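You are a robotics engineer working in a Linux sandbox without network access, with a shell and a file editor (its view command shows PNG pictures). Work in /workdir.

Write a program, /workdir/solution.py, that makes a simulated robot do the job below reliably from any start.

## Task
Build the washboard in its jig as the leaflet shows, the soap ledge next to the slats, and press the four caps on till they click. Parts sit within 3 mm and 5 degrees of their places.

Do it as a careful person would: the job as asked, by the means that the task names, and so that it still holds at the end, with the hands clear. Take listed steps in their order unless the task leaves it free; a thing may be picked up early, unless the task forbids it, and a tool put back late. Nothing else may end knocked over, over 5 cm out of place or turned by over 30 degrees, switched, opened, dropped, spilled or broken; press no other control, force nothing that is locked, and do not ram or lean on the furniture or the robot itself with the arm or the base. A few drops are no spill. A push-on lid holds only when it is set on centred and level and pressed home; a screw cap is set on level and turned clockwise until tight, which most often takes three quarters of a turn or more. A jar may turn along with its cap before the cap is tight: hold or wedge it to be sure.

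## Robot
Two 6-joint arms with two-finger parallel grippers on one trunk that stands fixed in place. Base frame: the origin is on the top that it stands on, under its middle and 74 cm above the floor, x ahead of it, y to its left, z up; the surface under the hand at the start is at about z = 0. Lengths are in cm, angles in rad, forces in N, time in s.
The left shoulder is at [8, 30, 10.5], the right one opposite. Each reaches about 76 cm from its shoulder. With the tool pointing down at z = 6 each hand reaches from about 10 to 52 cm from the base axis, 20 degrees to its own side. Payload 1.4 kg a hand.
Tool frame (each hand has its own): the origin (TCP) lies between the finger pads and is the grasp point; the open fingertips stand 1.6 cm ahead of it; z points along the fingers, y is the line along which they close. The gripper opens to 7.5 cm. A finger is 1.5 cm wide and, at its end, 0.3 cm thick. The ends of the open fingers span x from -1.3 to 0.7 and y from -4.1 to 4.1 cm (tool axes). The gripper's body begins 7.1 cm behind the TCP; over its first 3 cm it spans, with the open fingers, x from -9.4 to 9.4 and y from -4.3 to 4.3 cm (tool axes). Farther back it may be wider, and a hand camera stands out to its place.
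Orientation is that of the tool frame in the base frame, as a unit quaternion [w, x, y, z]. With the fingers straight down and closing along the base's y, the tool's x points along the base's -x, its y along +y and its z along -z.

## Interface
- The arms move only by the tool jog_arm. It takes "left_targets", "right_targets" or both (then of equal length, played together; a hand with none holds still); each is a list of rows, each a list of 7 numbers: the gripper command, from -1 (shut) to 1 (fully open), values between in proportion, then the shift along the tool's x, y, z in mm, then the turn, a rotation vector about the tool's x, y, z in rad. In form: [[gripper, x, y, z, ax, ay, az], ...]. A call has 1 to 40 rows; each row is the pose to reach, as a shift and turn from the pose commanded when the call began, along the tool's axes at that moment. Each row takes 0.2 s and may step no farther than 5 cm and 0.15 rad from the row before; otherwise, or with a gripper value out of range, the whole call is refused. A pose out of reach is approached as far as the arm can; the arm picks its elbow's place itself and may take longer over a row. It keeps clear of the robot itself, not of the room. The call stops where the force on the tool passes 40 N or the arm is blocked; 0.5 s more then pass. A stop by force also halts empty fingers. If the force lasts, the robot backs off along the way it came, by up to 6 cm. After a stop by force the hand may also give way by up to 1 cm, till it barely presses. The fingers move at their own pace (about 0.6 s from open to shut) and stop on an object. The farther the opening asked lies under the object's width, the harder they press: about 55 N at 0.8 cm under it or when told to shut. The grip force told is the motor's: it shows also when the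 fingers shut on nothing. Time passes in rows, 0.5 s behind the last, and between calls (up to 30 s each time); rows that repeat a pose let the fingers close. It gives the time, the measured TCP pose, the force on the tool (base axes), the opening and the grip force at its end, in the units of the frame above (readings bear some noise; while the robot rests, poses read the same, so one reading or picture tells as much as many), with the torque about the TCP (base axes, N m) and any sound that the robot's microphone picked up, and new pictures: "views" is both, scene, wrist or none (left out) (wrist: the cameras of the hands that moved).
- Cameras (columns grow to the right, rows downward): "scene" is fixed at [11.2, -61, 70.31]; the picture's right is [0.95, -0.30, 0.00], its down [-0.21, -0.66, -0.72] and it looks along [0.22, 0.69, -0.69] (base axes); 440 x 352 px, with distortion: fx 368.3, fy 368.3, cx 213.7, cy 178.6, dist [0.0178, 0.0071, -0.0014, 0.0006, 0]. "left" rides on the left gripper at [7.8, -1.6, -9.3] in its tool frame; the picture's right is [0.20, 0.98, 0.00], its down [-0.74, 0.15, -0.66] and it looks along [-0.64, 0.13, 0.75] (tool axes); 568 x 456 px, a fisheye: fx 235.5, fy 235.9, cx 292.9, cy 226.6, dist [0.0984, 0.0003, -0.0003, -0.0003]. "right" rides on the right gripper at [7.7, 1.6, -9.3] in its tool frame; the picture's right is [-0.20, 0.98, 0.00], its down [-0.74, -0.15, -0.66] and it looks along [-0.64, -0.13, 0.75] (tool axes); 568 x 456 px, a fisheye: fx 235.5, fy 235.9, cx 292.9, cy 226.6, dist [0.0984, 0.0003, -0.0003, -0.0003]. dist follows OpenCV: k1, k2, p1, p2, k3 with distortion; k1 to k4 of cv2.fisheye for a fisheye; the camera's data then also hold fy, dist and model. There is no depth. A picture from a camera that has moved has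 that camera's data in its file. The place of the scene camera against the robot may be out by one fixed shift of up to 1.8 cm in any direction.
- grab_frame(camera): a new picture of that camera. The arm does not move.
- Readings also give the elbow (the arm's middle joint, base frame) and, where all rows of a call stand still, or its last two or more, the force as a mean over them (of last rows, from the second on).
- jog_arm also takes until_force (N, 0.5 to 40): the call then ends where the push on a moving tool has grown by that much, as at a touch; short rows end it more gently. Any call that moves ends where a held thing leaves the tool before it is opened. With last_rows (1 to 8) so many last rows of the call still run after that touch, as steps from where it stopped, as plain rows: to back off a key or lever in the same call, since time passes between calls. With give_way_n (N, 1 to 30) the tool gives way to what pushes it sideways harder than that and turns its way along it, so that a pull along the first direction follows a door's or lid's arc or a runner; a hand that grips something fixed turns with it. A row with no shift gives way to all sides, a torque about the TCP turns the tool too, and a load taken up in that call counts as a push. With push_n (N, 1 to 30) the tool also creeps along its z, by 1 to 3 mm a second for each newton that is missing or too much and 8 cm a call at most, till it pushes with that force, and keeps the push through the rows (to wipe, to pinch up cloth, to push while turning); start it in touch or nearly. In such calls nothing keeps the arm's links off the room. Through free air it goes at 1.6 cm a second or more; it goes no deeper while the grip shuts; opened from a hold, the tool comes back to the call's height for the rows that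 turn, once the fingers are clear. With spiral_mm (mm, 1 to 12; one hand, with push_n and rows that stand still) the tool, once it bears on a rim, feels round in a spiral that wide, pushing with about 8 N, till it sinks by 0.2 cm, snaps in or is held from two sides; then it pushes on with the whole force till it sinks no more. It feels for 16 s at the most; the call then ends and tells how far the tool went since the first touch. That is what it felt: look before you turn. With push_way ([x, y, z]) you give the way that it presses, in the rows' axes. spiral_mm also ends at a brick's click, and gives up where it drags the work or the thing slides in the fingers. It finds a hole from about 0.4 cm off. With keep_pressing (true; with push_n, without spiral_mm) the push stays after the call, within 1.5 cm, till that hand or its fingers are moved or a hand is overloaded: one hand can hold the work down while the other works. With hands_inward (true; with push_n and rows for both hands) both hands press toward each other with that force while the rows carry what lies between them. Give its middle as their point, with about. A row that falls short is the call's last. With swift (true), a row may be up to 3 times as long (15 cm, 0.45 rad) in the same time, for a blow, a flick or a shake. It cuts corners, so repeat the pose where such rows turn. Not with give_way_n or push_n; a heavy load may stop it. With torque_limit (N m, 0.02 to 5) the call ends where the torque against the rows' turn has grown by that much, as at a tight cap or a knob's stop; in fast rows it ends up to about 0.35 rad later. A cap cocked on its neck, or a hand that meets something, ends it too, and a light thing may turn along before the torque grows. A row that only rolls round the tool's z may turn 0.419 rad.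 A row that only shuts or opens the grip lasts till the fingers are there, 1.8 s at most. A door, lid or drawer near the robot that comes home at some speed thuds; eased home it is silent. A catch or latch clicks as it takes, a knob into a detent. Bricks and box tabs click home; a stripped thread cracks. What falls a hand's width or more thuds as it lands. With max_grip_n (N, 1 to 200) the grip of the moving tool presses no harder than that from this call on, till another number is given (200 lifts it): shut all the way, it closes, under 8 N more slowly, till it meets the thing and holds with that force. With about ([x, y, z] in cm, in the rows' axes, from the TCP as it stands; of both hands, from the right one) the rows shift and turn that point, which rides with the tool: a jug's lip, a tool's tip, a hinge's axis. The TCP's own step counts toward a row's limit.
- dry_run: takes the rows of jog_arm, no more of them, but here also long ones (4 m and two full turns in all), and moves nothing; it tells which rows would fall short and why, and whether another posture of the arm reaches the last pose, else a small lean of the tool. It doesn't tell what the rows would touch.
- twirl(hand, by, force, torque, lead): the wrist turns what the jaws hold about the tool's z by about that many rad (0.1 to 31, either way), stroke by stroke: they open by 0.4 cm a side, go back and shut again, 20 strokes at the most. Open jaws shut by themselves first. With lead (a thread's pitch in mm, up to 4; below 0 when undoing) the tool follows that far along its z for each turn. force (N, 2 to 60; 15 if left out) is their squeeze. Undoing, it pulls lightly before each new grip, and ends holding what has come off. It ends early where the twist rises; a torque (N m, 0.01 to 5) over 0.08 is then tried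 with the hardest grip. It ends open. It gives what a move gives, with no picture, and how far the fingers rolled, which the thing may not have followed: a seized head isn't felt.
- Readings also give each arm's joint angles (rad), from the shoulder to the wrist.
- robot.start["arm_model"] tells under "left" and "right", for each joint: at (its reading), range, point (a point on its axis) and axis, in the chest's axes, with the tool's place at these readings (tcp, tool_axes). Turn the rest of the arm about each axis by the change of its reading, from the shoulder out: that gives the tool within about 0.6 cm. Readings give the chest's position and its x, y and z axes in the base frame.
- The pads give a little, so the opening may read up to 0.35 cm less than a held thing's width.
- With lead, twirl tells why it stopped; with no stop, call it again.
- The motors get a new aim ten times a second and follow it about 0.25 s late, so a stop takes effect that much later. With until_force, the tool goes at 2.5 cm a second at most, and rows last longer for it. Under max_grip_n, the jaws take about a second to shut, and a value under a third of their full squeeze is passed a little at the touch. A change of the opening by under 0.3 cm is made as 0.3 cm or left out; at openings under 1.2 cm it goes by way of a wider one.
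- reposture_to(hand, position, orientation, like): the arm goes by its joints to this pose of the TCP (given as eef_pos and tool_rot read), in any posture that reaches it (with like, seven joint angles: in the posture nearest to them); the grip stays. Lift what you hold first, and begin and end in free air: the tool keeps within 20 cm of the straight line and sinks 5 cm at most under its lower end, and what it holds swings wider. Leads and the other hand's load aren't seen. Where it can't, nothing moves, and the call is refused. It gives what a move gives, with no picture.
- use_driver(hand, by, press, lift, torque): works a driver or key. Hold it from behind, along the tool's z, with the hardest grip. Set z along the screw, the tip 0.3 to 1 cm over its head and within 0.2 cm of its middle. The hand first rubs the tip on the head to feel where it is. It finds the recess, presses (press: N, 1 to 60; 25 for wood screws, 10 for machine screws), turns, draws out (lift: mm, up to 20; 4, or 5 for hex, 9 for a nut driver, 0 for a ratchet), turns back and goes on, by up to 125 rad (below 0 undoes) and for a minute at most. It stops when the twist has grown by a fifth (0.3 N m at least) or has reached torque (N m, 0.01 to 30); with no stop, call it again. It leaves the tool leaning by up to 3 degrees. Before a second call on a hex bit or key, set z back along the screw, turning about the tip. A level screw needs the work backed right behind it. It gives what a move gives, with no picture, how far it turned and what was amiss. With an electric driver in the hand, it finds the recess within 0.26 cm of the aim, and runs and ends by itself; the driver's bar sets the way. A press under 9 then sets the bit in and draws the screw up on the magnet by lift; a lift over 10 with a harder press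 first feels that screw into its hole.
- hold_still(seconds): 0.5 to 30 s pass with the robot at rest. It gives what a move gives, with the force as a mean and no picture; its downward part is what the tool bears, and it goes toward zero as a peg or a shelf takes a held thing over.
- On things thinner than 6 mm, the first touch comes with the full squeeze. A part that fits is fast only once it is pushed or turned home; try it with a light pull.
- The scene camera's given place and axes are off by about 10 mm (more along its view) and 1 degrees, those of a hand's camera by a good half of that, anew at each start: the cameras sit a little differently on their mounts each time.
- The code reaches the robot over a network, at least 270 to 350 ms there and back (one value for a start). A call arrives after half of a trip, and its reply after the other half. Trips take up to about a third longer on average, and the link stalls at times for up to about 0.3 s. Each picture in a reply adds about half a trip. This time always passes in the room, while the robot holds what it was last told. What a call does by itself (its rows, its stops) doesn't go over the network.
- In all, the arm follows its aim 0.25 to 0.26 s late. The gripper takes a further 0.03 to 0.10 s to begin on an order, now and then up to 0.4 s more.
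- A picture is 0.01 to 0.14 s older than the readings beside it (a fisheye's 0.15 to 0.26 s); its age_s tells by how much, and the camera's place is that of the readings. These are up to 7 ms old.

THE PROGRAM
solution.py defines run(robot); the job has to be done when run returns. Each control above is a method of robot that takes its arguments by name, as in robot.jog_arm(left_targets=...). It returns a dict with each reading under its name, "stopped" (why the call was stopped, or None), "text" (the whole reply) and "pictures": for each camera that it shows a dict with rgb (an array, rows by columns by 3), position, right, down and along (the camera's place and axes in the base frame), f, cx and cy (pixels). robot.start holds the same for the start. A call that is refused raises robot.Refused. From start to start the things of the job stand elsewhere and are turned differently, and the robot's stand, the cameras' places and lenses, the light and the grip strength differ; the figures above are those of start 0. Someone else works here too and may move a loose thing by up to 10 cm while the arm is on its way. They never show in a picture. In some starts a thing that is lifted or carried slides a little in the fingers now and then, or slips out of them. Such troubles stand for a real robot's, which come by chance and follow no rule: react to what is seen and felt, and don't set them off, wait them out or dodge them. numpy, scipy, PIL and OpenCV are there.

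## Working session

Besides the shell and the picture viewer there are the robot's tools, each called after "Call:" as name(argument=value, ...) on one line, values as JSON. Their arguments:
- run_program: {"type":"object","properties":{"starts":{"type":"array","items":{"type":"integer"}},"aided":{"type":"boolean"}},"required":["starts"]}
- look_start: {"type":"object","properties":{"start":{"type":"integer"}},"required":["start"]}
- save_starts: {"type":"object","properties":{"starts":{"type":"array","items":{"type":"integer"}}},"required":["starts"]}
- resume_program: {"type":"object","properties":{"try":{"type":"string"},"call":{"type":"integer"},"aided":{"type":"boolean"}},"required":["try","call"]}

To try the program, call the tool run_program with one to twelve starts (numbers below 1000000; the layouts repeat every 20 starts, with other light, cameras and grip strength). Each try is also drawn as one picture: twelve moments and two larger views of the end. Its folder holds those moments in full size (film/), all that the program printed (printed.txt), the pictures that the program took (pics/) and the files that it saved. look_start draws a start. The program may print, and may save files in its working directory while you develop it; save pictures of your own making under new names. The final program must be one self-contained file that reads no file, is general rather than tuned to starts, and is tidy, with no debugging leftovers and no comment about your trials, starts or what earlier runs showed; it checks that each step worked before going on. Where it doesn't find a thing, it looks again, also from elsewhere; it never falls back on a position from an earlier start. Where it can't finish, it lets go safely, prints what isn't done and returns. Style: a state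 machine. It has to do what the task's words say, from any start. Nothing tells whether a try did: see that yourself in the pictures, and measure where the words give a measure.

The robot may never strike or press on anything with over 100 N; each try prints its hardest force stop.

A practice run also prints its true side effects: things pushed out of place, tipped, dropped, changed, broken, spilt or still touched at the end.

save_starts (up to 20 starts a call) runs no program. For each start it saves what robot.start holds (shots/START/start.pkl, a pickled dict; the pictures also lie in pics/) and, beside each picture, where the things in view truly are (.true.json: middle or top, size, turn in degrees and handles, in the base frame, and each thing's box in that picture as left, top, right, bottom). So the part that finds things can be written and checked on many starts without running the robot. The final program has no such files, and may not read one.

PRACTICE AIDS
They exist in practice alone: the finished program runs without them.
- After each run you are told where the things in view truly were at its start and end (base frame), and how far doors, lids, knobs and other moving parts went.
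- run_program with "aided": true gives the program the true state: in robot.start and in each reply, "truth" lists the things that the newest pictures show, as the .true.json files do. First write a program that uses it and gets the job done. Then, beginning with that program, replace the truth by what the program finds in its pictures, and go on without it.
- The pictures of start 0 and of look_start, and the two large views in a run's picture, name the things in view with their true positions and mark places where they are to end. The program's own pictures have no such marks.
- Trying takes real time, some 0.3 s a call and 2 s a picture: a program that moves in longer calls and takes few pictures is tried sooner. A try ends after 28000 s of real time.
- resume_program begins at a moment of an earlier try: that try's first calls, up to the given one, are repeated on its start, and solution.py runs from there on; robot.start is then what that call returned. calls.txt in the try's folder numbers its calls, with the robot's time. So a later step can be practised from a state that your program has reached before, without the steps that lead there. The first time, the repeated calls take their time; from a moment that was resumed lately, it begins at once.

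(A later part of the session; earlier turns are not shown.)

```bash
cd /workdir && cat src/p5.py
```

```text
# ---------------------------------------------------------------- the estimate of the scene

FIXTURES = ('jig', 'stile board', 'slat board')
INVENTORY = {'jig': 1, 'stile board': 1, 'slat board': 1, 'strip': 2, 'name board': 1, 'stile': 2, 'slat': 5, 'cap': 4}
EYE_ERRORS = np.r_[[0.55] * 3, [0.006] * 3]
DRIFT = np.array([0.04, 0.04, 0.004, 2e-4, 2e-4, 2e-3])
PLAY = np.array([0.06, 0.06, 0.03, 0.004, 0.002, 0.005])
SLIDES = (0, -1, 1, -2, 2)
CHANCE, NEAR_MISS = 0.4, 0.55


class Body:
    """A thing in the scene. Its pose is None till it is found, and is given in the tool's axes while it is held.

    The columns of jump are the twists by which it may have moved since the last picture; jump is None if it is
    taken to lie still. seat is its pose in the jig once it is built in.
    """

    def __init__(self, kind, first_slot):
        self.kind, self.shape, self.slot = kind, SHAPES[kind], first_slot + np.arange(6)
        self.pose = self.holder = self.seat = self.match = self.jump = self.last_seen = None
        self.searches, self.checked = 0, False

    @property
    def place(self):
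        """The pose in the base frame, held or not."""
        return self.holder.tool @ self.pose if self.holder else self.pose

    @property
    def tumbled(self):
        return abs(self.pose[1, 2]) > 0.5 if self.holder else self.pose[2, 2] < 0.8

    @property
    def width(self):
        """What the fingers span when they hold it."""
        return HANDLING[self.kind].thickness if self.tumbled else HANDLING[self.kind].width


def tally(weight, met):
    """How many edge samples there are, the share of them that is met, and how far that exceeds chance or a near miss."""
    return SimpleNamespace(size=weight.sum(), support=weight @ met / (weight.sum() + 1e-9),
                           evidence=weight @ (met - CHANCE), merit=weight @ (met - NEAR_MISS))


def clearly_better(match, other):
    return match.merit > other.merit + 2 + 0.02 * other.size


class World:
    """All things and both arms' errors, with their joint covariance."""

    def __init__(self, robot):
        own = np.r_[ARM_ERRORS, EYE_ERRORS]
        self.arms = [Arm(robot, name, number * len(own)) for number, name in enumerate(('left', 'right'))]
        kinds = [kind for kind, count in INVENTORY.items() for _ in range(count)]
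        self.bodies = [Body(kind, 2 * len(own) + 6 * number) for number, kind in enumerate(kinds)]
        self.jig = self.bodies[0]
        self.cov = np.diag(np.r_[own, own, np.ones(6 * len(kinds))] ** 2)

    def known(self):
        return [body for body in self.bodies if body.pose is not None]

    def missing(self):
        return [body for body in self.bodies if body.pose is None and body.seat is None]

    def lying(self, without=None):
        """Shape and pose of all known things that no hand holds, and of the leaflet, wall and washing."""
        items = [(body.shape, body.pose) for body in self.known() if not body.holder and body is not without]
        return items + [(SURROUNDINGS, frame) for shape, frame in items if shape is self.jig.shape]

    def fade(self, slot, keep, spread):
        self.cov[slot] *= keep
        self.cov[:, slot] *= keep
        self.cov[slot, slot] += np.square(spread)

    def put(self, body, frame, spread, jump=None, holder=None):
        """Sets a body's pose anew. The spreads are given in level axes, or in the tool's if the body is held."""
        for arm in self.arms:
            arm.load = body if arm is holder else None if arm.load is body else arm.load
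        axes = np.eye(6) if frame is None else adjoint(inv(frame)) if holder else level_axes(frame)
        body.pose, body.holder, body.jump = frame, holder, None if jump is None else axes * jump
        self.fade(body.slot, 0, 0)
        self.cov[np.ix_(body.slot, body.slot)] = axes * np.square(spread) @ axes.T

    def anchor(self, body):
        """Takes a built-in body to lie on its seat in the jig, within the play that it has there."""
        body.pose, body.jump, carry = self.jig.pose @ body.seat, None, adjoint(inv(body.seat))
        self.cov[body.slot] = carry @ self.cov[self.jig.slot]
        self.cov[:, body.slot] = self.cov[:, self.jig.slot] @ carry.T
        self.fade(body.slot, 1, PLAY)

    def lose(self, body):
        body.last_seen, body.searches = body.place[:2, 3], 0
        for lost in [body] + [part for part in self.known() if part.seat is not None and body is self.jig]:
            self.put(lost, None, 1)

    def prior(self):
        return np.zeros(len(self.cov)), np.linalg.cholesky(self.cov + 1e-12 * np.eye(len(self.cov)))

    def correct(self, state, cov):
        for arm in self.arms:
            arm.errors, arm.eye = arm.errors + state[arm.error_slot], arm.eye @ step(state[arm.eye_slot])
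        for body in self.known():
            body.pose = body.pose @ step(state[body.slot])
        self.cov = cov

    def commit(self, view, belief):
        state, root = belief
        self.correct(state, root @ root.T)
        view.camera = self.layout(view)[0]

    def layout(self, view, state=None):
        """The camera's pose, and the hand and the known bodies in its axes, with the state added."""
        arm, state = view.arm, np.zeros(len(self.cov)) if state is None else state
        eye = arm.eye @ step(state[arm.eye_slot])
        camera = view.read @ step(view.basis @ (arm.errors + state[arm.error_slot])) @ eye
        items = [(shape, inv(eye) @ frame) for shape, frame in hand_items(view.width)]
        items += [(body.shape, inv(eye if body.holder else camera) @ body.pose @ step(state[body.slot]))
                  for body in self.known()]
        return camera, items

    def fit(self, view, belief, group):
        """Matches the group's edges, or with no group the fingers', from coarse to fine."""
        arm, owners = view.arm, [None] * 3 + self.known()
        wanted = [owners.index(body) for body in group] or [0, 1]
        fitted, reach = belief, WIDE_REACH
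        while True:
            camera, items = self.layout(view, fitted[0])
            edges = visible_edges(arm.lens, items, inv(camera), wanted, 3 if reach < 8 else 5)
            if len(edges.item) < 8:
                fitted, met, edges.weight = belief, 0 * edges.weight, 0 * edges.weight
                break
            rows = np.zeros((len(edges.item), len(self.cov)))
            rows[:, arm.eye_slot] = -twist_rows(edges, slice(None), np.eye(4))
            for number, body in zip(wanted, group):
                chosen = edges.item == number
                rows[np.ix_(chosen, body.slot)] = twist_rows(edges, chosen, items[number][1])
                if not body.holder:
                    carried = rows[np.ix_(chosen, arm.eye_slot)] @ adjoint(inv(arm.eye)) @ view.basis
                    rows[np.ix_(chosen, arm.error_slot)] = carried
            doubt = np.percentile(np.linalg.norm(rows @ belief[1], axis=1), 80)
            reach = reach if reach == FINE_REACH else int(np.clip(4 * doubt, FINE_REACH + 2, reach))
            offsets, quality = edge_candidates(view.image, edges, reach)
            *fitted, met = anneal(rows, edges.weight, offsets + (rows @ fitted[0])[:, None], quality,
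                                  *belief, fitted[0], reach)
            if reach == FINE_REACH:
                break
            reach = max(FINE_REACH, reach // 3)
        return SimpleNamespace(belief=fitted, items=items, edges=edges, met=met, match=tally(edges.weight, met),
                               matches=[tally(edges.weight * (edges.item == number), met) for number in wanted])

    def follow(self, view, belief, group, slot, jump, shifts=(0,)):
        """Fits the group, and again as if the slot had jumped, after each of the shifts along its x axis."""
        best = steady = self.fit(view, belief, group)
        axes = np.eye(len(self.cov))[:, slot]
        for shift in shifts:
            fit = self.fit(view, (belief[0] + shift * axes[:, 0], np.c_[belief[1], axes @ jump]), group)
            if clearly_better(fit.match, steady.match) and fit.match.merit > best.match.merit:
                best = fit
        for body, match in zip(group, best.matches):
            body.match = match
        return best, best is not steady

    def look(self, arm):
        """Takes a picture and brings the estimate up to date with it. Things that it belies are lost."""
        view = arm.picture()
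        wobble, keep = arm.error_slot[-6:], arm.memory(view.read)
        arm.errors[-6:] *= keep
        arm.last_look = view.read
        self.fade(wobble, keep, WOBBLE * np.sqrt(1 - keep ** 2))
        for body in self.bodies:
            if body.seat is not None and self.jig.pose is not None:
                self.anchor(body)
            elif not body.holder:
                self.fade(body.slot, 1, DRIFT)
        belief = self.prior()
        if view.width > FULL_OPENING - 0.2:
            belief = self.fit(view, belief, []).belief
        still = [body for body in self.known() if body.jump is None]
        if still:
            fit, _ = self.follow(view, belief, still, wobble, np.diag(4 * WOBBLE))
            belief = fit.belief if fit.match.support > CHANCE else belief
        for body in self.known():
            if body.jump is not None:
                shifts = SLIDES if body.holder and body.kind != 'cap' else (0,)
                fit, jumped = self.follow(view, belief, [body], body.slot, body.jump, shifts)
                news = jumped or not body.holder or (body.kind != 'cap' and not body.checked)
                belief, body.checked = fit.belief if news and fit.match.support > CHANCE else belief, bool(body.holder)
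        self.commit(view, belief)
        for body in self.known():
            if body.seat is None and not body.holder and body.match.support < 0.25:
                if body.match.size > max(12, 0.5 * full_size(view, body)):
                    self.lose(body)
        return view


def full_size(view, body):
    """About how many edge samples the body's outline would give if nothing hid it."""
    distance = np.linalg.norm((view.camera - body.pose)[:3, 3])
    return 2 * (body.shape.high - body.shape.low)[:2].sum() * view.arm.lens.focal[0] / distance / 3


# ---------------------------------------------------------------- searching a picture

CELL = 0.25
BENCH = np.array([[4., -64.], [62., 56.]])
BENCH_MIDDLE = np.array([33., 0.])
LOOKALIKES = [('wood', 'table'), ('blue',), ('teal', 'mint'), ('plate',), ('yellow',), ('white',)]
PAINT_GROUPS = np.array([[name in names for names in LOOKALIKES] for name in PAINTS])
HOME = {'stile board': ('jig', (0, 26)), 'stile': ('stile board', 0), 'strip': ('stile board', 0),
        'slat board': ('jig', (0, -26)), 'name board': ('slat board', (5, 3)), 'slat': ('slat board', (0, 3)),
        'cap': ('slat board', (0, -8))}
NEAR_SEARCHES = 7
LIKELY_SHIFTS = {'stile': [(-3, 0, 0), (3, 0, 0)], 'slat': [(-2, 0, 0), (2, 0, 0)], 'name board': [(0, 1.4, 0)]}
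FIXTURE_SPREAD = np.array([1.5, 1.5, 0.01, 5e-4, 5e-4, 0.06])
PART_SPREAD = np.array([0.9, 0.5, 0.4, 0.05, 0.04, 0.04])
FALLEN_SPREAD = np.array([0.9, 0.5, 0.5, 0.2, 0.06, 0.04])
ROLLS = np.array([0, -90, 90, -124, 124]) * DEG
CAP_SPREAD = np.array([0.4, 0.4, 0.12, 0.01, 0.01, 0.15])
SKIN = 0.1


def grain(tones):
    """Strength and direction of the edges in a map, as two channels of the doubled angle."""
    down, right = np.gradient(cv2.GaussianBlur(tones, (0, 0), 0.6), axis=(0, 1))
    pair = np.dstack([(right ** 2 - down ** 2).sum(2), 2 * (right * down).sum(2)])
    return cv2.GaussianBlur(pair / (np.linalg.norm(pair, axis=2, keepdims=True) + 0.01), (0, 0), 1.0)


def paint_shares(tones):
    return paint_odds(tones) @ PAINT_GROUPS


def from_above(points, items):
    """Height and paint of the highest thing over each (x, y)."""
    middle = points.reshape(-1, 2).mean(0)
    eye = inv(pose(*middle, 2000))
    rays = np.c_[points.reshape(-1, 2) - middle, np.full(points.size // 2, -2000.)] / 2000
    depth, _, paint, _ = cast(rays, [(shape, eye @ frame) for shape, frame in items], eye)
    return (2000 - depth).reshape(points.shape[:-1]), paint.reshape(points.shape[:-1])


@functools.cache
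def template(kind):
    """The weights of the paint and edge channels for the top view of a kind of part."""
    half = int(np.hypot(*SHAPES[kind].high[:2]) / CELL) + 5
    y, x = (np.indices((2 * half + 1,) * 2) - half) * CELL
    height, paint = from_above(np.dstack([x, y]), [(SHAPES[kind], pose(z=1))])
    inside = height > 0.1
    ring = (cv2.dilate(np.uint8(inside), np.ones((7, 7))) > 0) & ~inside
    masks = PAINT_GROUPS[paint] & inside[..., None]
    areas = masks.sum((0, 1))
    paints = (masks / np.maximum(areas, 1) - ring[..., None] / ring.sum()) * np.sqrt(areas) / np.sqrt(areas).sum()
    edges = grain(np.dstack([0.4 * height, TONES[paint]]))
    return np.dstack([paints, 2 * edges / np.linalg.norm(edges, axis=2).sum()]).astype(np.float32)


def new_places(world, view):
    """A picture that is 1 where no edge of a known thing runs, and 0 where one does."""
    camera, items = world.layout(view)
    mask = np.ones(view.image.shape[:2], np.float32)
    for pixel in visible_edges(view.arm.lens, items, inv(camera), range(len(items)), 1.5).pixel.round().astype(int):
        cv2.circle(mask, tuple(pixel.tolist()), 2, 0, -1)
    return mask


def top_view(world, view, fresh, height, corners):
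    """Paint and edge channels of what the known things don't explain in the picture, laid onto a level plane."""
    y, x = np.mgrid[corners[0, 1]:corners[1, 1]:CELL, corners[0, 0]:corners[1, 0]:CELL]
    local = apply(inv(view.camera), np.dstack([x, y, np.full(x.shape, height)]))
    pixels, distance = view.arm.lens.project(local), np.linalg.norm(local, axis=2)
    tones = tone(sample(cv2.GaussianBlur(view.image, (0, 0), 0.8), pixels))
    items = world.layout(view)[1][:3] + [(shape, inv(view.camera) @ frame) for shape, frame in world.lying()]
    _, who, paint, _ = cast((local / distance[..., None]).reshape(-1, 3), items, inv(view.camera))
    screens = [number for number, (shape, _) in enumerate(items) if number < 3 or shape is SURROUNDINGS]
    hidden = cv2.dilate(np.uint8(np.isin(who, screens)).reshape(x.shape), np.ones((3, 3))) > 0
    shown = view.arm.lens.shows(pixels) & ~hidden & (distance < 3 * (view.camera[2, 3] - height))
    channels = [paint_shares(tones) * ~PAINT_GROUPS[paint.reshape(x.shape)],
                grain(tones) * sample(fresh, pixels)[..., None]]
    return (np.dstack(channels) * shown[..., None]).astype(np.float32)


def matches(channels, kind, yaws, count):
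    """The best few (x, y, yaw) of the kind's template in the channels, in cm from their corner."""
    weights = template(kind)
    used = np.flatnonzero(np.abs(weights).sum((0, 1)) > 0)
    size, half = len(weights), len(weights) // 2
    full = [cv2.getOptimalDFTSize(max(size, side + half)) for side in channels.shape[:2]]
    spectra = rfft2(channels[..., used], full, axes=(0, 1))
    scores = []
    for yaw in yaws:
        spin = cv2.getRotationMatrix2D((half, half), -yaw / DEG, 1)
        turned = np.dstack([cv2.warpAffine(weights[..., k], spin, (size, size)) for k in used])
        turned[..., -2:] = turned[..., -2:] @ pose(yaw=2 * yaw)[:2, :2].T
        score = irfft2((spectra * rfft2(turned[::-1, ::-1], full, axes=(0, 1))).sum(2), full)
        scores.append(score[half:half + channels.shape[0], half:half + channels.shape[1]])
    scores, found = np.array(scores), []
    for _ in range(count):
        turn, row, column = np.unravel_index(scores.argmax(), scores.shape)
        if scores[turn, row, column] < 0.15:
            break
        found.append((column * CELL, row * CELL, yaws[turn]))
        alike = np.abs(wrap(2 * (yaws - yaws[turn]))) < 24 * DEG
        scores[alike, max(0, row - 6):row + 7, max(0, column - 6):column + 7] = 0
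    return found


def stances(body):
    """The turns that leave a part's top view much the same. A long part that was lost may have rolled over."""
    if body.kind == 'cap':
        return [np.eye(4), DOWN, *pose(yaw=np.arange(12) * 30 * DEG) @ pose(pitch=np.pi / 2)]
    ways = [np.eye(4), HALF_TURN] if body.kind in ('stile', 'name board') else [np.eye(4)]
    rolls = [0] if body.last_seen is None or body.kind in FIXTURES else ROLLS
    return [way @ pose(roll=roll) for way in ways for roll in rolls]


def resting(world, body, frame):
    """The pose in which the body would rest on the known things, at the frame's place and turn."""
    def floor_at(points):
        height, paint = from_above(points[:, :2], world.lying(body))
        return np.where(paint == PAINT['brass'], 0, height) + SKIN

    if body.kind in FIXTURES:
        return frame
    if body.kind == 'cap':
        floor = np.median(floor_at(lathe(*frame[:2, 3], [(0.55, 0)], 5)))
        return raised(frame, floor - apply(frame, body.shape.points)[:, 2].min())
    level = pose(*frame[:2, 3], yaw=course(frame))
    turn = inv(raised(level, frame[2, 3])) @ frame
    points = apply(turn, body.shape.points[::3]) * (0.98, 0.6, 1)
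    least = floor_at(apply(level, points)) - points[:, 2]
    height, slope = linprog([1, 0], -np.c_[np.ones(len(points)), points[:, 0]], -least, bounds=(None, None)).x
    return level @ pose(z=height, pitch=-np.arctan(slope)) @ turn


def paint_agreement(view, fit):
    """How well the picture's colours agree with the fitted part's, in the worst of its middle and its ends."""
    low, high = fit.edges.pixel.min(0), fit.edges.pixel.max(0)
    stride = np.sqrt(np.prod(high - low + 1)) / 60
    pixels = np.c_[tuple(grid(np.arange(low[0], high[0], stride), np.arange(low[1], high[1], stride)))]
    rays, (shape, frame) = view.arm.lens.rays(pixels), fit.items[fit.number]
    depth, who, paint, _ = cast(rays, fit.items, inv(view.camera))
    zones = np.digitize(apply(inv(frame), rays * depth[:, None])[:, 0], both(max(1, shape.high[0] - 2)))
    cells = ((zones == np.arange(3)[:, None]) & (who == fit.number)).astype(float)
    shares, groups = paint_shares(tone(sample(view.image, pixels[None])))[0], PAINT_GROUPS[paint]
    slack = 0.1 * cells.sum(1, keepdims=True) + 1
    return ((cells @ (shares * groups) + slack) / (cells @ groups + slack)).min()


def likeness(view, fit):
    """How much better the fitted cap, shaded and with its hole, explains its pixels than the ground about it does."""
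    lens, frame = view.arm.lens, fit.items[fit.number][1]
    offsets = np.c_[tuple(grid(*[np.linspace(-2, 2, 45)] * 2))]
    pixels = lens.project(frame[:3, 3]) + offsets * lens.focal / np.linalg.norm(frame[:3, 3])
    _, who, paint, normal = cast(lens.rays(pixels), fit.items, inv(view.camera))
    tones, own = tone(sample(view.image, pixels[None]))[0], who == fit.number
    ground, tones = tones[np.hypot(*offsets.T) > 1.45][::3], tones[own]
    normal, white = normal[own], paint[own] == PAINT['white']
    basis = np.c_[normal, np.ones(len(normal)), np.abs(normal @ frame[:3, 2]) > 0.5]
    dimmer = basis @ np.linalg.lstsq(basis[white], tones[white].mean(1), rcond=None)[0] - tones.mean(1)
    miss = np.where(white, dimmer, np.minimum(dimmer - 0.3, 0))
    as_cap = np.exp(-0.5 * (miss ** 2 + 3 * tones.var(1)) / 0.08 ** 2)
    as_ground = np.exp(-0.5 * ((tones[:, None] - ground) ** 2).sum(2) / 0.1 ** 2).mean(1)
    return np.log((as_cap + 0.02) / (as_ground + 0.02)).sum() / 20


def trials(world, view, body, guesses):
    """Fits of the body from each (x, y, yaw) in each of its stances, as far as the picture bears them out."""
    fixture = body.kind in FIXTURES
    spread = PART_SPREAD if body.last_seen is None else FALLEN_SPREAD
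    spread = FIXTURE_SPREAD if fixture else CAP_SPREAD if body.kind == 'cap' else spread
    before, cov, fits = (body.pose, body.jump), world.cov.copy(), []
    body.pose = None
    fresh = new_places(world, view)
    for (x, y, yaw), stance in itertools.product(guesses, stances(body)):
        guess = resting(world, body, pose(x, y, yaw=yaw) @ stance)
        world.put(body, guess, spread)
        fit = world.fit(view, world.prior(), [body])
        fit.kind, fit.number = body.kind, 3 + world.known().index(body)
        fit.guess, fit.pose = guess, guess @ step(fit.belief[0][body.slot])
        fit.news = tally(fit.edges.weight * fresh[tuple(fit.edges.pixel.round().astype(int).T[::-1])], fit.met)
        fit.shown = view.arm.sees(view.camera @ inv(view.arm.eye), apply(fit.pose, body.shape.outline)).mean()
        if fit.news.support > 0.5 and fit.news.size > 0.35 * full_size(view, body):
            fit.paints = 1 if fixture else paint_agreement(view, fit)
            if body.kind == 'cap':
                fit.paints = min(1, 1.5 * fit.paints)
                fit.news.merit = fit.match.merit = fit.match.merit + likeness(view, fit)
            fits += [fit] * int(fit.paints > 0.45)
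    (body.pose, body.jump), world.cov = before, cov
    return fits


def adopt(world, view, body, fit):
    body.pose, body.match = fit.guess, fit.match
    world.commit(view, fit.belief)


def convincing(world, body, fit):
    free = body.kind in FIXTURES or clearance(world.lying(body), fit.pose, body.shape.outline, 0) > -0.4
    return free and fit.shown > (0.4 if body is world.jig else 0.72)


def overlap(fit, other):
    """Whether two fitted things lie one over the other."""
    spine = np.linspace(-0.9, 0.9, 21)[:, None] * (SHAPES[fit.kind].high[0], 0, 0)
    local = apply(inv(other.pose) @ fit.pose, spine)
    return (np.abs(local[:, :2]) < SHAPES[other.kind].high[:2]).all(1).any()


def nearby(kind, frame):
    """The frame's (x, y, yaw), and those of the shifted places at which this kind of part looks much the same."""
    return [(x, y, course(frame)) for x, y, _ in apply(frame, [(0, 0, 0)] + LIKELY_SHIFTS.get(kind, []))]


def reconsider(world, view, body):
    """Takes the body to be in another stance, or a little way off, if a close view clearly says so."""
    fits = trials(world, view, body, nearby(body.kind, body.pose))
    best = max(fits, key=lambda fit: fit.match.merit, default=None)
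    same = [fit.match for fit in fits if fit.pose[:3, 2] @ body.pose[:3, 2] > 0.9]
    if best and all(clearly_better(best.match, match) for match in (same if body.kind == 'cap' else [body.match])):
        adopt(world, view, body, best)


def expected_place(world, body):
    """Where a missing body was last seen, else where it belongs; None while that can't be told."""
    if body.last_seen is not None or body is world.jig:
        return BENCH_MIDDLE if body.last_seen is None else body.last_seen
    kind, offset = HOME[body.kind]
    return next((home.pose[:2, 3] + offset for home in world.known() if home.kind == kind), None)


def sightings(world, view, body):
    """Places (x, y, yaw) where the picture may show the missing body."""
    middle, fixture = expected_place(world, body), body.kind in FIXTURES
    if middle is None:
        return []
    area = BENCH if body.searches >= NEAR_SEARCHES else np.clip([middle - 24, middle + 24], *BENCH)
    height = 1.7 if body.kind in ('jig', 'cap') else 0.7 if fixture else 2.5
    yaws = np.arange(-45, 46, 3) if fixture else np.zeros(1) if body.kind == 'cap' else np.arange(-90, 90, 4)
    channels = top_view(world, view, new_places(world, view), height, area)
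    count = 2 + sum(other.kind == body.kind for other in world.missing())
    return [np.add(found, (*area[0], 0)) for found in matches(channels, body.kind, yaws * DEG, count)]


def search(world, view):
    """Looks for all missing things in the picture. Where two fit the same place, only the better one counts."""
    for kinds in (FIXTURES[:1], FIXTURES[1:], HANDLING):
        sought = {body.kind: body for body in world.missing()[::-1] if body.kind in kinds}
        rivals = [fit for body in sought.values() for fit in trials(world, view, body, sightings(world, view, body))]
        rivals.sort(key=lambda fit: -fit.news.evidence * fit.paints)
        for number, rival in enumerate(rivals):
            body = next((body for body in world.missing() if body.kind == rival.kind), None)
            if body and not any(overlap(rival, better) for better in rivals[:number]):
                fits = trials(world, view, body, nearby(body.kind, rival.pose))
                best = max(fits, key=lambda fit: fit.news.merit * (1 if fit.kind == 'cap' else fit.paints), default=None)
                if best and convincing(world, body, best):
                    adopt(world, view, body, best)
```

```bash
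cd /workdir && cat src/p3.py src/p4.py
```

```text
# ---------------------------------------------------------------- the arms' kinematics

JOINTS = [0, 1, 3, 4, 5, 6]
ELBOW_BEND, JOINT_MARGIN = (0.4, 2.6), 0.06
FOOT_RADIUS, FOOT_HEIGHT = 7, 18
WOBBLE = np.r_[[0.15] * 3, [0.006] * 3]
ARM_ERRORS = np.r_[[0.01] * 6, [0.3] * 3, [0.008] * 3, [0.008] * 4, [0.3] * 3, [0.04] * 3, WOBBLE]


class Chain:
    """Forward and inverse kinematics of one arm, for stacks of joint angles or poses."""

    def __init__(self, model, chest):
        self.home, self.limits = np.array(model['at'])[JOINTS], np.array(model['range'])[JOINTS]
        self.limits[2] = ELBOW_BEND
        self.points, axes = np.array(model['point'])[JOINTS] + chest, np.array(model['axis'])[JOINTS]
        self.axes = axes / np.linalg.norm(axes, axis=1)[:, None]
        self.tool = framed(np.array(model['tcp']) + chest, Rotation.from_matrix(np.array(model['tool_axes']).T))
        self.roll_sense = np.sign(self.axes[5] @ self.tool[:3, 2])
        self.screws = np.zeros((6, 4, 4))
        self.screws[:, :3, :3] = np.cross(np.eye(3), self.axes[:, None])
        self.screws[:, :3, 3] = np.cross(self.points, self.axes)

    def forward(self, angles):
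        """The tool's poses, their Jacobians in the tool's axes, and a point on each joint's axis."""
        frame, axes, points = np.tile(np.eye(4), (len(angles), 1, 1)), [], []
        for screw, axis, point, angle in zip(self.screws, self.axes, self.points, (angles - self.home).T):
            axes.append(frame[:, :3, :3] @ axis)
            points.append(frame[:, :3, :3] @ point + frame[:, :3, 3])
            angle = angle[:, None, None]
            frame = frame @ (np.eye(4) + np.sin(angle) * screw + (1 - np.cos(angle)) * (screw @ screw))
        frame, axes, points = frame @ self.tool, np.stack(axes, 1), np.stack(points, 1)
        columns = [np.cross(axes, frame[:, None, :3, 3] - points) @ frame[:, :3, :3], axes @ frame[:, :3, :3]]
        return frame, np.concatenate(columns, 2).swapaxes(1, 2), points

    def approach(self, poses, turn_weight, low=-np.inf, high=np.inf):
        """The joint angles within the bounds that come closest to the poses, and how far they miss them."""
        wrist = (poses @ inv(self.tool) @ np.r_[self.points[5], 1])[:, :2] - self.points[0, :2]
        bearing = np.arctan2(wrist[:, 1], wrist[:, 0])
        angles = np.tile([0, 0.5, 1.2, 1.2, np.pi / 2, 0], (len(poses), 1))
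        angles[:, 0] = bearing * self.axes[0, 2]
        angles[:, 5] = wrap(bearing - heading(poses)) * self.roll_sense
        scale, busy, miss = np.repeat([1, turn_weight], 3), np.arange(len(poses)), np.zeros(len(poses))
        for _ in range(14):
            now = angles[busy]
            frame, jacobian, _ = self.forward(now)
            error, jacobian = diff(frame, poses[busy]) * scale, jacobian * scale[:, None]
            miss[busy] = np.abs(error).max(1)
            for _ in range(3):
                back = jacobian.swapaxes(1, 2)
                change = np.linalg.solve(back @ jacobian + 0.1 * np.eye(6), back @ error[..., None])[..., 0]
                barred = ((now <= low) & (change < -1e-9)) | ((now >= high) & (change > 1e-9))
                if not barred.any():
                    break
                jacobian = jacobian * ~(barred & (barred.cumsum(1) == 1))[:, None]
            angles[busy] = np.clip(now + change / np.maximum(1, np.abs(change).max(1, keepdims=True) / 0.5), low, high)
            busy = busy[miss[busy] > 1e-3]
            if not len(busy):
                break
        angles[:, 5] = wrap(angles[:, 5])
        return angles, miss

    def solve(self, poses):
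        """Joint angles for the poses, and their slack from the limits and the arms' feet (below 0 if out of reach)."""
        poses = poses.reshape(-1, 4, 4)
        angles, miss = self.approach(poses, 20)
        slack = np.minimum(angles - self.limits[:, 0], self.limits[:, 1] - angles).min(1)
        apart = np.abs(apply(poses, HAND_CORNERS)) - (*np.abs(self.points[0, :2]), FOOT_HEIGHT)
        apart[..., 2] = np.maximum(apart[..., 2], 0)
        slack = np.minimum(slack, (np.linalg.norm(apart, axis=2).min(1) - FOOT_RADIUS) / 15)
        return angles, np.where(miss < 0.01, slack, -1)

    def nearest(self, poses):
        """Joint angles for the poses, kept off their limits. The tool rather leans than leaves its place."""
        return self.approach(poses, 4, *(self.limits + (JOINT_MARGIN, -JOINT_MARGIN)).T)[0]

    def error_basis(self, frame):
        """How each of the arm's errors twists the tool: joint zeros, mounting, sag, the hand's seat, wobble."""
        _, (jacobian,), (points,) = self.forward(self.solve(frame)[0])
        tip, axes = frame[:3, 3], frame[:3, :3] @ jacobian[3:]
        loads = ((points[2] + 2 * points[3] + tip) / 4, (2 * points[3] + tip) / 3, (points[3] + tip) / 2, tip)
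        sag = [jacobian[:, j] * np.cross(axes[:, j], load - points[j])[2] / 20 for j, load in enumerate(loads, 1)]
        return np.c_[jacobian, adjoint(inv(frame) @ pose(*self.points[0])), np.array(sag).T, np.eye(6), np.eye(6)]


# ---------------------------------------------------------------- moving an arm

ROW_SHIFT, ROW_TURN = 3.0, 0.11
DITHER = np.array([6, 13, 13, 11, 10, 12]) * 1e-3
STIFFNESS = np.array([80, 80, 80, 10, 10, 10]) * 100.
SNAP = 'snap'


class Trouble(Exception):
    """A step did not go as planned."""


def camera_pose(picture):
    return framed(picture['position'], Rotation.from_matrix(np.c_[picture['right'], picture['down'], picture['along']]))


def between(start, end, shares, turn=None):
    """Poses on the straight way between two poses, turning about the vertical by the given angle."""
    turn = wrap(heading(end) - heading(start)) if turn is None else turn
    first, last = np.eye(4), np.eye(4)
    first[:3, :3], last[:3, :3] = start[:3, :3], end[:3, :3]
    rest = diff(first, pose(yaw=-turn) @ last)
    poses = pose(yaw=shares * turn) @ first @ step(shares[:, None] * rest)
    poses[:, :3, 3] = start[:3, 3] + shares[:, None] * (end - start)[:3, 3]
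    return poses


class Arm:
    """One arm: its readings, the pose last commanded, and the estimate of where its hand truly is."""

    def __init__(self, robot, name, first_slot):
        self.robot, self.name, self.heard, self.load, self.mishaps = robot, name, '', None, []
        self.chain = Chain(robot.start['arm_model'][name], np.array(robot.start['chest position']))
        self.take(robot.start)
        self.lens = Lens(robot.start['pictures'][name])
        self.eye = self.stated_eye = inv(self.read) @ camera_pose(robot.start['pictures'][name])
        self.command = self.last_look = self.read
        self.lag, self.opening, self.errors = np.eye(4), FULL_OPENING, np.zeros(len(ARM_ERRORS))
        self.error_slot = first_slot + np.arange(len(ARM_ERRORS))
        self.eye_slot = first_slot + len(ARM_ERRORS) + np.arange(6)

    def take(self, reply):
        w, x, y, z = reply[self.name + '_tool_rot']
        self.read = framed(reply[self.name + '_eef_pos'], Rotation.from_quat([x, y, z, w]))
        self.width = reply[self.name + '_width']
        self.heard += reply.get('heard') or ''

    def memory(self, read):
        """How much of the wobble seen in the last picture still holds at this reading."""
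        moved = np.linalg.norm(diff(self.last_look, read) * (1, 1, 1, 20, 20, 20))
        return 1.0 if moved < 0.02 else 0.96 * np.exp(-moved / 30)

    def error(self, read):
        basis = self.chain.error_basis(read)
        basis[:, -6:] *= self.memory(read)
        return step(basis @ self.errors)

    @property
    def tool(self):
        return self.read @ self.error(self.read)

    @property
    def give(self):
        """The twist by which the command must lead the soft arm for each N with which it presses straight down."""
        jacobian = self.chain.forward(self.chain.solve(self.read)[0])[1][0]
        return jacobian / STIFFNESS @ jacobian[:3].T @ -self.read[2, :3]

    def aim(self, tool):
        """The command that brings the tool to the true pose."""
        return tool @ inv(self.error(tool @ inv(self.error(tool)))) @ inv(self.lag)

    def holds(self, body):
        return -0.4 < self.width - body.width < 0.25

    def play(self, poses):
        """Commands the poses, one to a row."""
        while len(poses):
            twists = diff(self.command, poses[:40])
            count = max(1, int(np.cumprod(np.linalg.norm(twists[:, 3:], axis=1) < 1.6).sum()))
            grip = 2 * self.opening / FULL_OPENING - 1
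            rows = [[float(grip), *(twist * (10, 10, 10, 1, 1, 1)).tolist()] for twist in twists[:count]]
            reply = self.robot.jog_arm(**{self.name + '_targets': rows})
            self.take(reply)
            if reply['stopped']:
                self.command = self.read @ inv(self.lag)
                raise Trouble(reply['stopped'])
            self.command, poses = poses[count - 1], poses[count:]
            if self.load and not self.holds(self.load):
                raise Trouble('the part has left the fingers')

    def line(self, start, end, pace=1.0):
        """Rows from one pose to another that start and end gently: straight if the arm can, else by its joints."""
        chain, samples = self.chain, np.linspace(0, 1, 21)
        first, last = chain.nearest(np.array([start, end]))
        swing = (last - first)[0] * chain.axes[0, 2] - (last - first)[5] * chain.roll_sense
        turn = swing + wrap(heading(end) - heading(start) - swing)
        straight = chain.solve(between(start, end, samples, turn))[1].min() > JOINT_MARGIN

        def path(shares):
            if straight:
                return between(start, end, shares, turn)
            return chain.forward(first + shares[:, None] * (last - first))[0]

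        poses = path(samples)
        strides = np.linalg.norm(diff(poses[:-1], poses[1:]).reshape(-1, 2, 3), axis=2) / (ROW_SHIFT, ROW_TURN)
        speed = np.convolve(np.ones(int(len(strides) * strides.max() / pace) + 2), np.ones(3))[:-1]
        return path(np.cumsum(speed) / speed.sum())

    def shortfall(self, poses):
        """How far the arm would at worst stay from the poses."""
        poses = np.array(poses)
        misses = diff(self.chain.forward(self.chain.nearest(poses))[0], poses)
        return np.linalg.norm(misses * np.repeat([1, 10], 3), axis=1).max()

    def slack(self, tools):
        """How far the joints stay from their limits with the tool at each of the true poses."""
        return self.chain.solve(tools @ inv(self.lag @ self.error(self.read)))[1]

    def way(self, stops, pace=1.0):
        """Rows that take the tool through the true poses."""
        aims = [self.command] + [self.aim(stop) for stop in stops]
        if self.shortfall(aims[1:]) > 7:
            raise Trouble('the place is out of reach')
        return np.concatenate([self.line(start, end, pace) for start, end in zip(aims, aims[1:])])

    def shaken(self, poses, strength):
        """The poses with the joints rocked to and fro, which frees them of their friction."""
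        rock = (strength * (-1.) ** np.arange(len(poses)))[:, None] * DITHER
        return poses @ step(rock @ self.chain.forward(self.chain.solve(poses[-1])[0])[1][0].T)

    def move(self, *stops, pace=1.0, settle=False):
        """Moves through free air. With settle, the arm is shaken to rest on the last pose."""
        rows = self.way(stops, pace)
        strength = np.r_[np.linspace(1.1, 0.35, 10 if settle else 0), 0, 0]
        self.play(np.r_[rows, self.shaken(np.tile(rows[-1], (len(strength), 1, 1)), strength)])
        if settle:
            self.lag = self.lag @ step(0.5 * diff(self.command @ self.lag, self.read))

    def grip(self, opening):
        self.opening = opening
        self.play(np.tile(self.command, (3, 1, 1)))

    def picture(self):
        reply = self.robot.grab_frame(camera=self.name)
        picture = reply['pictures'][self.name]
        self.heard += reply.get('heard') or ''
        self.read = camera_pose(picture) @ inv(self.stated_eye)
        return SimpleNamespace(arm=self, image=balanced(picture['rgb']), read=self.read, width=self.width,
                               basis=self.chain.error_basis(self.read))

    def sees(self, tools, points):
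        """Which of the points the camera shows past the open fingers, for each pose of the tool."""
        local = apply(inv(tools @ self.eye), points)
        pixels = self.lens.project(local)
        columns, rows = (np.clip(pixels[..., i] / 4, 0, self.lens.size[i] // 4 - 1).astype(int) for i in (0, 1))
        return self.lens.shows(pixels, 12) & self.free_view[rows, columns]

    def free_view(self):
        rows, columns = np.indices(self.lens.size[::-1] // 4)
        rays = self.lens.rays(4. * np.c_[columns.ravel(), rows.ravel()])
        hand = [(shape, inv(self.eye) @ frame) for shape, frame in hand_items(FULL_OPENING)]
        return (cast(rays, hand, pose(z=-1e3))[1] < 0).reshape(rows.shape)


def hand_items(width):
    return [(FINGERS[side], pose(y=side * width / 2)) for side in (-1, 1)] + [(PALM, np.eye(4))]
```

```bash
cd /workdir && cat src/p6.py
```

```text
# ---------------------------------------------------------------- planning

def handling(width, gap, y, tips, spots, best, turns, entry, drop, thickness, tabs):
    """How a kind of part is handled.

    The fingers span the width and come down about y with the gap to spare. Their tips end at one of the heights,
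    preferably the first, and at one of the spots along the part, preferably near best. The part fits its seat in
    so many turns, first meets it from the height entry, and is let go from the height drop. If it has tumbled, it
    is taken by its thickness, at one of the tabs along it.
    """
    return SimpleNamespace(**locals())


HANDLING = {
    'stile': handling(2.4, 1.4, 0, (0.25, 0.9), (-13, -10.6, -6.2, -3.2, -0.2, 2.8, 5.8, 12.8), -5, 1, 0.8, 0,
                      0.65, (8, 9.5)),
    'name board': handling(1.1, 1, -2, (1,), np.arange(-4.5, 4.6, 1.5), -1.5, 1, 0.8, 0, 0.7, (-7.7, 7.7)),
    'slat': handling(1.2, 0.9, 0, (1,), np.arange(-4.5, 4.6, 1.5), -1.5, 2, 0.8, 0, 0.7, (-7.7, 7.7)),
    'strip': handling(2.4, 1.4, 0, (0.25,), np.arange(-10, 12, 3), -4, 2, 1.7, 0.6, 0.85, (-8, -4, 0, 4, 8)),
    'cap': handling(1.8, 1.4, 0, (-0.4,), (0,), 0, 24, 0.8, 0, 1.8, (0,)),
}
PITCHES = np.array([-20, -10, 0, 8, 16, 24, 30]) * DEG
RELEASE_GAP, TIGHT_GAP = 0.7, 0.4
EASY_COST = 2.2
TRAVEL_HEIGHT, WARY_HEIGHT = 5.4, 8.5
HANDOVER = (27, 0)


def vantage(world, arm, points):
    """The reachable pose of the tool that shows the points best."""
    middle = points.mean(0)
    inward = (arm.chain.points[0] - middle) * (1, 1, 0)
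    inward /= np.linalg.norm(inward)
    yaw, pitch, lean, back, height = grid(np.arange(-180, 180, 22.5) * DEG, np.array([-25, -10, 5]) * DEG,
                                          np.array([0, 12, 24]) * DEG, np.arange(-4, 25, 4), np.arange(12, 33, 4))
    leaning = step(lean[:, None] * np.r_[0, 0, 0, np.cross(inward, (0, 0, 1))])
    tools = leaning @ pose(yaw=yaw) @ pose(pitch=-pitch) @ DOWN
    cameras = middle + back[:, None] * inward + height[:, None] * (0, 0, 1)
    tools[:, :3, 3] = cameras - tools[:, :3, :3] @ arm.eye[:3, 3]
    hand = apply(tools, hand_points(FULL_OPENING)[::6])
    fit = (hand[..., 2].min(1) > WARY_HEIGHT + 0.5) & (hand[..., 0].max(1) < 48) & (hand[..., 0].min(1) > 12)
    tools, cameras = tools[fit], cameras[fit]
    sight = cameras[:, None] - points
    distance = np.linalg.norm(sight, axis=2)
    worth = arm.sees(tools, points).mean(1) ** 4 * (sight[..., 2] / distance ** 1.5).mean(1)
    angles, slack = arm.chain.solve(tools)
    worth *= (slack > 0.12) / (1 + 0.05 * np.abs(angles - arm.chain.solve(arm.read)[0]).sum(1))
    for best in np.argsort(-worth)[:np.count_nonzero(worth)]:
        if clearance(world.lying(), tools[best], hand_points(FULL_OPENING), 2.1) > 2:
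            return tools[best]
    raise Trouble('no view of the place')


def patch(x, y, half_length, half_width):
    """Points spread over a rectangle on the table."""
    return np.c_[tuple(grid(x + half_length * np.linspace(-1, 1, 7), y + half_width * np.linspace(-1, 1, 7), [1.]))]


def route(world, arm, target):
    """Stops that take the tool to the target over all that is in the way: as low as will do, or as high as can be."""
    start, points, margin, ways = arm.tool, hand_points(arm.opening), 1.5, []
    if arm.load:
        points, margin = np.vstack([points, apply(arm.load.pose, arm.load.shape.outline)]), 0.8
    far = np.abs(apply(start, points) - apply(target, points))[:, :2].max() > 3
    lowest = 0 if not far else WARY_HEIGHT if world.missing() and not arm.load else TRAVEL_HEIGHT
    for level in np.arange(min(start[2, 3], target[2, 3]), 24, 0.5):
        stops = [raised(end, max(0, level - end[2, 3])) for end in (start, target)]
        if ways and arm.shortfall(stops) > 3:
            break
        rows = arm.line(*stops, pace=0.5)
        room = clearance(world.lying(), rows, points, 2).min()
        stops = [stop for stop, end in zip(stops, (start, target)) if stop[2, 3] > end[2, 3] + 0.05] + [target]
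        if room > margin and apply(rows, points)[..., 2].min() > lowest:
            return stops
        ways.append((room, level, stops))
    room, _, stops = max(ways)
    if room < 0.4:
        raise Trouble('there is no free way')
    return stops


def symmetries(kind):
    turns = HANDLING[kind].turns
    return pose(yaw=np.arange(turns) * 2 * np.pi / turns)


@functools.cache
def grips(kind):
    """The poses that the tool may take on a part, in the part's axes, and what each costs."""
    how = HANDLING[kind]
    spot, tip, flip, pitch = grid(how.spots, how.tips, (0, np.pi)[:2 if how.turns == 1 else 1], PITCHES)
    tips = pose(spot, how.y, tip + 0.6 * np.abs(np.sin(pitch)), yaw=flip)
    cost = 0.12 * np.abs(spot * np.cos(flip) - how.best) + (np.abs(pitch - 4 * DEG) / (25 * DEG)) ** 2
    cost += (tip - how.tips[0]) * np.where(np.abs(spot) > 9, 2, 10)
    return tips @ pose(pitch=-pitch) @ DOWN @ pose(x=-0.1, z=-FINGER_TIP), cost


def room_for(world, tools, body, gap):
    """How far the hand stays from other things at each pose, with the fingers open by the gap about the body."""
    return clearance(world.lying(body), tools, hand_points(body.width + gap), 0.5)


def roomiest_opening(world, tool, body):
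    """The opening that leaves the fingers most room between the body and its neighbours."""
    gaps = np.linspace(HANDLING[body.kind].gap, TIGHT_GAP, 6)
    room = [min(gap / 2, 0.3, room_for(world, raised(tool, 0.1), body, gap)) + 0.1 * gap for gap in gaps]
    return body.width + gaps[np.argmax(room)]


def stance_cost(world, arm, tools, body, gap):
    """What it costs to have the tool at each pose, about the body; infinite if out of reach or in collision.

    Poses in which the arm has had trouble cost more.
    """
    shape, tools = tools.shape[:-2], tools.reshape(-1, 4, 4)
    slack = np.minimum(arm.slack(tools), arm.slack(raised(tools, 2.5)) + 0.04)
    cost, fit = np.full(len(tools), np.inf), np.flatnonzero(slack > 0.1)
    tight, wide = (room_for(world, tools[fit], body, size) for size in (TIGHT_GAP, gap))
    crowding = 10 * np.maximum(0.3 - tight, 0) + 3 * np.maximum(np.minimum(tight, 0.3) - wide, 0)
    cost[fit] = np.where(tight > 0, 0.12 / (slack[fit] - 0.05) + crowding, np.inf)
    for mishap in arm.mishaps:
        cost += np.exp(-np.square(diff(mishap, tools) * np.repeat([0.3, 5], 3)).sum(1))
    return cost.reshape(shape)


def cheapest(world, body, starts, goals, options, costs, purpose):
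    """The cheapest plan for one hand to grip at one of the starts and let go at one of the goals, or None.

    The plan holds the grip in the body's axes, and the poses in which the body is taken and let go.
    """
    picks, places, plans = starts[:, None] @ options, goals[:, None] @ options, []
    for arm in [body.holder] if body.holder else world.arms:
        picking = 0 * costs[None] if body.holder else stance_cost(world, arm, picks, body, HANDLING[body.kind].gap)
        placing = stance_cost(world, arm, places, body, RELEASE_GAP)
        total = costs + picking[:, None] + placing + 0.3 * np.abs(wrap(heading(picks)[:, None] - heading(places)))
        total += 0.01 * np.linalg.norm((goals - body.place)[:, None, :2, 3], axis=2) * (purpose != 'seat')
        start, goal, option = np.unravel_index(total.argmin(), total.shape)
        shift = places[goal, option] @ inv(picks[start, option])
        plans.append(SimpleNamespace(arm=arm, body=body, purpose=purpose, cost=total.min(), origin=body.place,
                                     end=shift @ body.place, grip=inv(body.place) @ picks[start, option]))
    best = min(plans, key=lambda plan: plan.cost)
    return best if np.isfinite(best.cost) else None


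def plan_transfer(world, body, start, goal, purpose):
    turns = symmetries(body.kind)
    return cheapest(world, body, start @ turns, goal @ turns, *grips(body.kind), purpose)


def free_spots(world, body, near, yaw, count):
    """Poses in which the body would lie level and free on a fixture or the table, nearest to the place first."""
    shape, long = body.shape, body.kind != 'cap'
    x, y, turn = grid(np.arange(16, 47, 3.), np.arange(-42, 43, 3.), np.arange(-90, 90, 15) * DEG if long else [0])
    order = np.argsort(np.hypot(x - near[0], y - near[1]) + 20 * np.abs(turn))[:1200]
    spots = pose(x[order], y[order], yaw=yaw + turn[order])
    along, across = grid(np.arange(-shape.high[0] - 1, shape.high[0] + 1.5, 0.6), np.linspace(-1, 1, 7))
    plan = apply(spots, np.c_[along, across * (shape.high[1] + 1.2), 0 * along])[..., :2]
    heights = from_above(plan, world.lying(body))[0]
    level = heights.max(1)
    flat = (level - heights[:, np.abs(along) < 6].min(1) < 0.05) & (level < PLATE_TOP)
    spots[:, 2, 3] = level + SKIN * (level > 0.3) - shape.low[2]
    return spots[flat][:count]


def plan_relay(world, body, goal, dearest):
    """A plan to set the body down where it can be gripped afresh and taken to the goal for less than dearest."""
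    halfway = heading(body.pose) + wrap(heading(goal) - heading(body.pose)) / 2
    best, least = None, np.inf
    for spot in free_spots(world, body, HANDOVER, halfway, 10):
        for way_round in [spot, spot @ HALF_TURN][:2 if HANDLING[body.kind].turns == 1 else 1]:
            onward = plan_transfer(world, body, way_round, goal, 'seat')
            plan = onward and onward.cost < dearest and plan_transfer(world, body, body.pose, way_round, 'relay')
            if plan and plan.cost + onward.cost < least:
                best, least = plan, plan.cost + onward.cost
    return best


def plan_tipping(world, cap):
    """A plan to turn a tumbled cap so far towards upright that it falls on by itself when let go."""
    axis, yaws = cap.pose[:3, 2], np.arange(24) * 15 * DEG
    ways, turn = (yaws, 88 * DEG) if axis[2] < -0.7 else (np.arctan2(axis[1:2], axis[:1]), 60 * DEG)
    spots = free_spots(world, cap, cap.pose[:2, 3], 0, 6)
    goals = raised(spots[:, None] @ pose(yaw=yaws[::2]) @ pose(pitch=-turn), 0.55).reshape(-1, 4, 4)
    flip, lean = grid((0, np.pi), np.arange(5, 61, 5) * DEG)
    options = pose(pitch=lean) @ pose(yaw=flip) @ DOWN @ pose(x=-0.1, z=0.3 - FINGER_TIP)
    return cheapest(world, cap, pose(*cap.pose[:3, 3], yaw=ways), goals, options, 3 * (lean - turn / 2) ** 2, 'tip')


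def plan_rolling(world, body):
    """A plan to take a tumbled long part by its upper edge, and roll it so far that it falls upright when let go."""
    how, shape, side = HANDLING[body.kind], body.shape, np.sign(body.pose[2, 1])
    turn = pose(roll=side * (33 if body.kind == 'slat' else 50) * DEG)
    lift = shape.low[2] - apply(turn, shape.points)[:, 2].min() + 0.2
    goals = raised(free_spots(world, body, body.pose[:2, 3], course(body.pose), 40) @ turn, lift)
    tab, flip, pitch = grid(how.tabs, (0, np.pi), PITCHES)
    tips = pose(tab, side * (shape.high[1] - 1.1), how.thickness / 2, roll=-side * np.pi / 2) @ pose(yaw=flip)
    options = tips @ pose(pitch=-pitch) @ DOWN @ pose(x=0.2, z=-FINGER_TIP)
    return cheapest(world, body, body.pose[None], goals, options, (pitch / (25 * DEG)) ** 2, 'tip')


def place_to_set_down(world, body, origin):
    """A free place for the held body nearby, or else the one from which it was taken."""
    spots = free_spots(world, body, body.place[:2, 3], course(body.place), 40 * (world.jig.pose is not None))
    goals = (spots[:, None] @ pose(yaw=np.arange(24 if body.kind == 'cap' else 1) * 15 * DEG)).reshape(-1, 4, 4)
    plan = len(goals) and cheapest(world, body, body.place[None], goals, inv(body.pose)[None], np.zeros(1), 'relay')
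    return plan.end if plan else origin


def plan_step(world, bodies, goal):
    """The next move towards having one of the bodies at the goal, or None.

    A stile that has to be turned round goes first, while the jig is still free to lay it down on.
    """
    upright = [body for body in bodies if not body.tumbled]
    direct = [plan_transfer(world, body, body.pose, goal, 'seat') for body in upright]
    best = min(filter(None, direct), key=lambda plan: plan.cost, default=None)
    cost = best.cost if best else np.inf
    detours = [(body, np.inf) for body, plan in zip(upright, direct) if not plan and body.kind == 'stile']
    if cost > EASY_COST:
        detours += [(body, cost - 0.7) for body in sorted(upright, key=lambda body: body.pose[0, 3])[:2]]
    plans = (plan_relay(world, body, goal, dearest) for body, dearest in detours)
    tips = ((plan_tipping if body.kind == 'cap' else plan_rolling)(world, body) for body in bodies if body.tumbled)
    return next(filter(None, itertools.chain(plans, [best], tips)), None)
```

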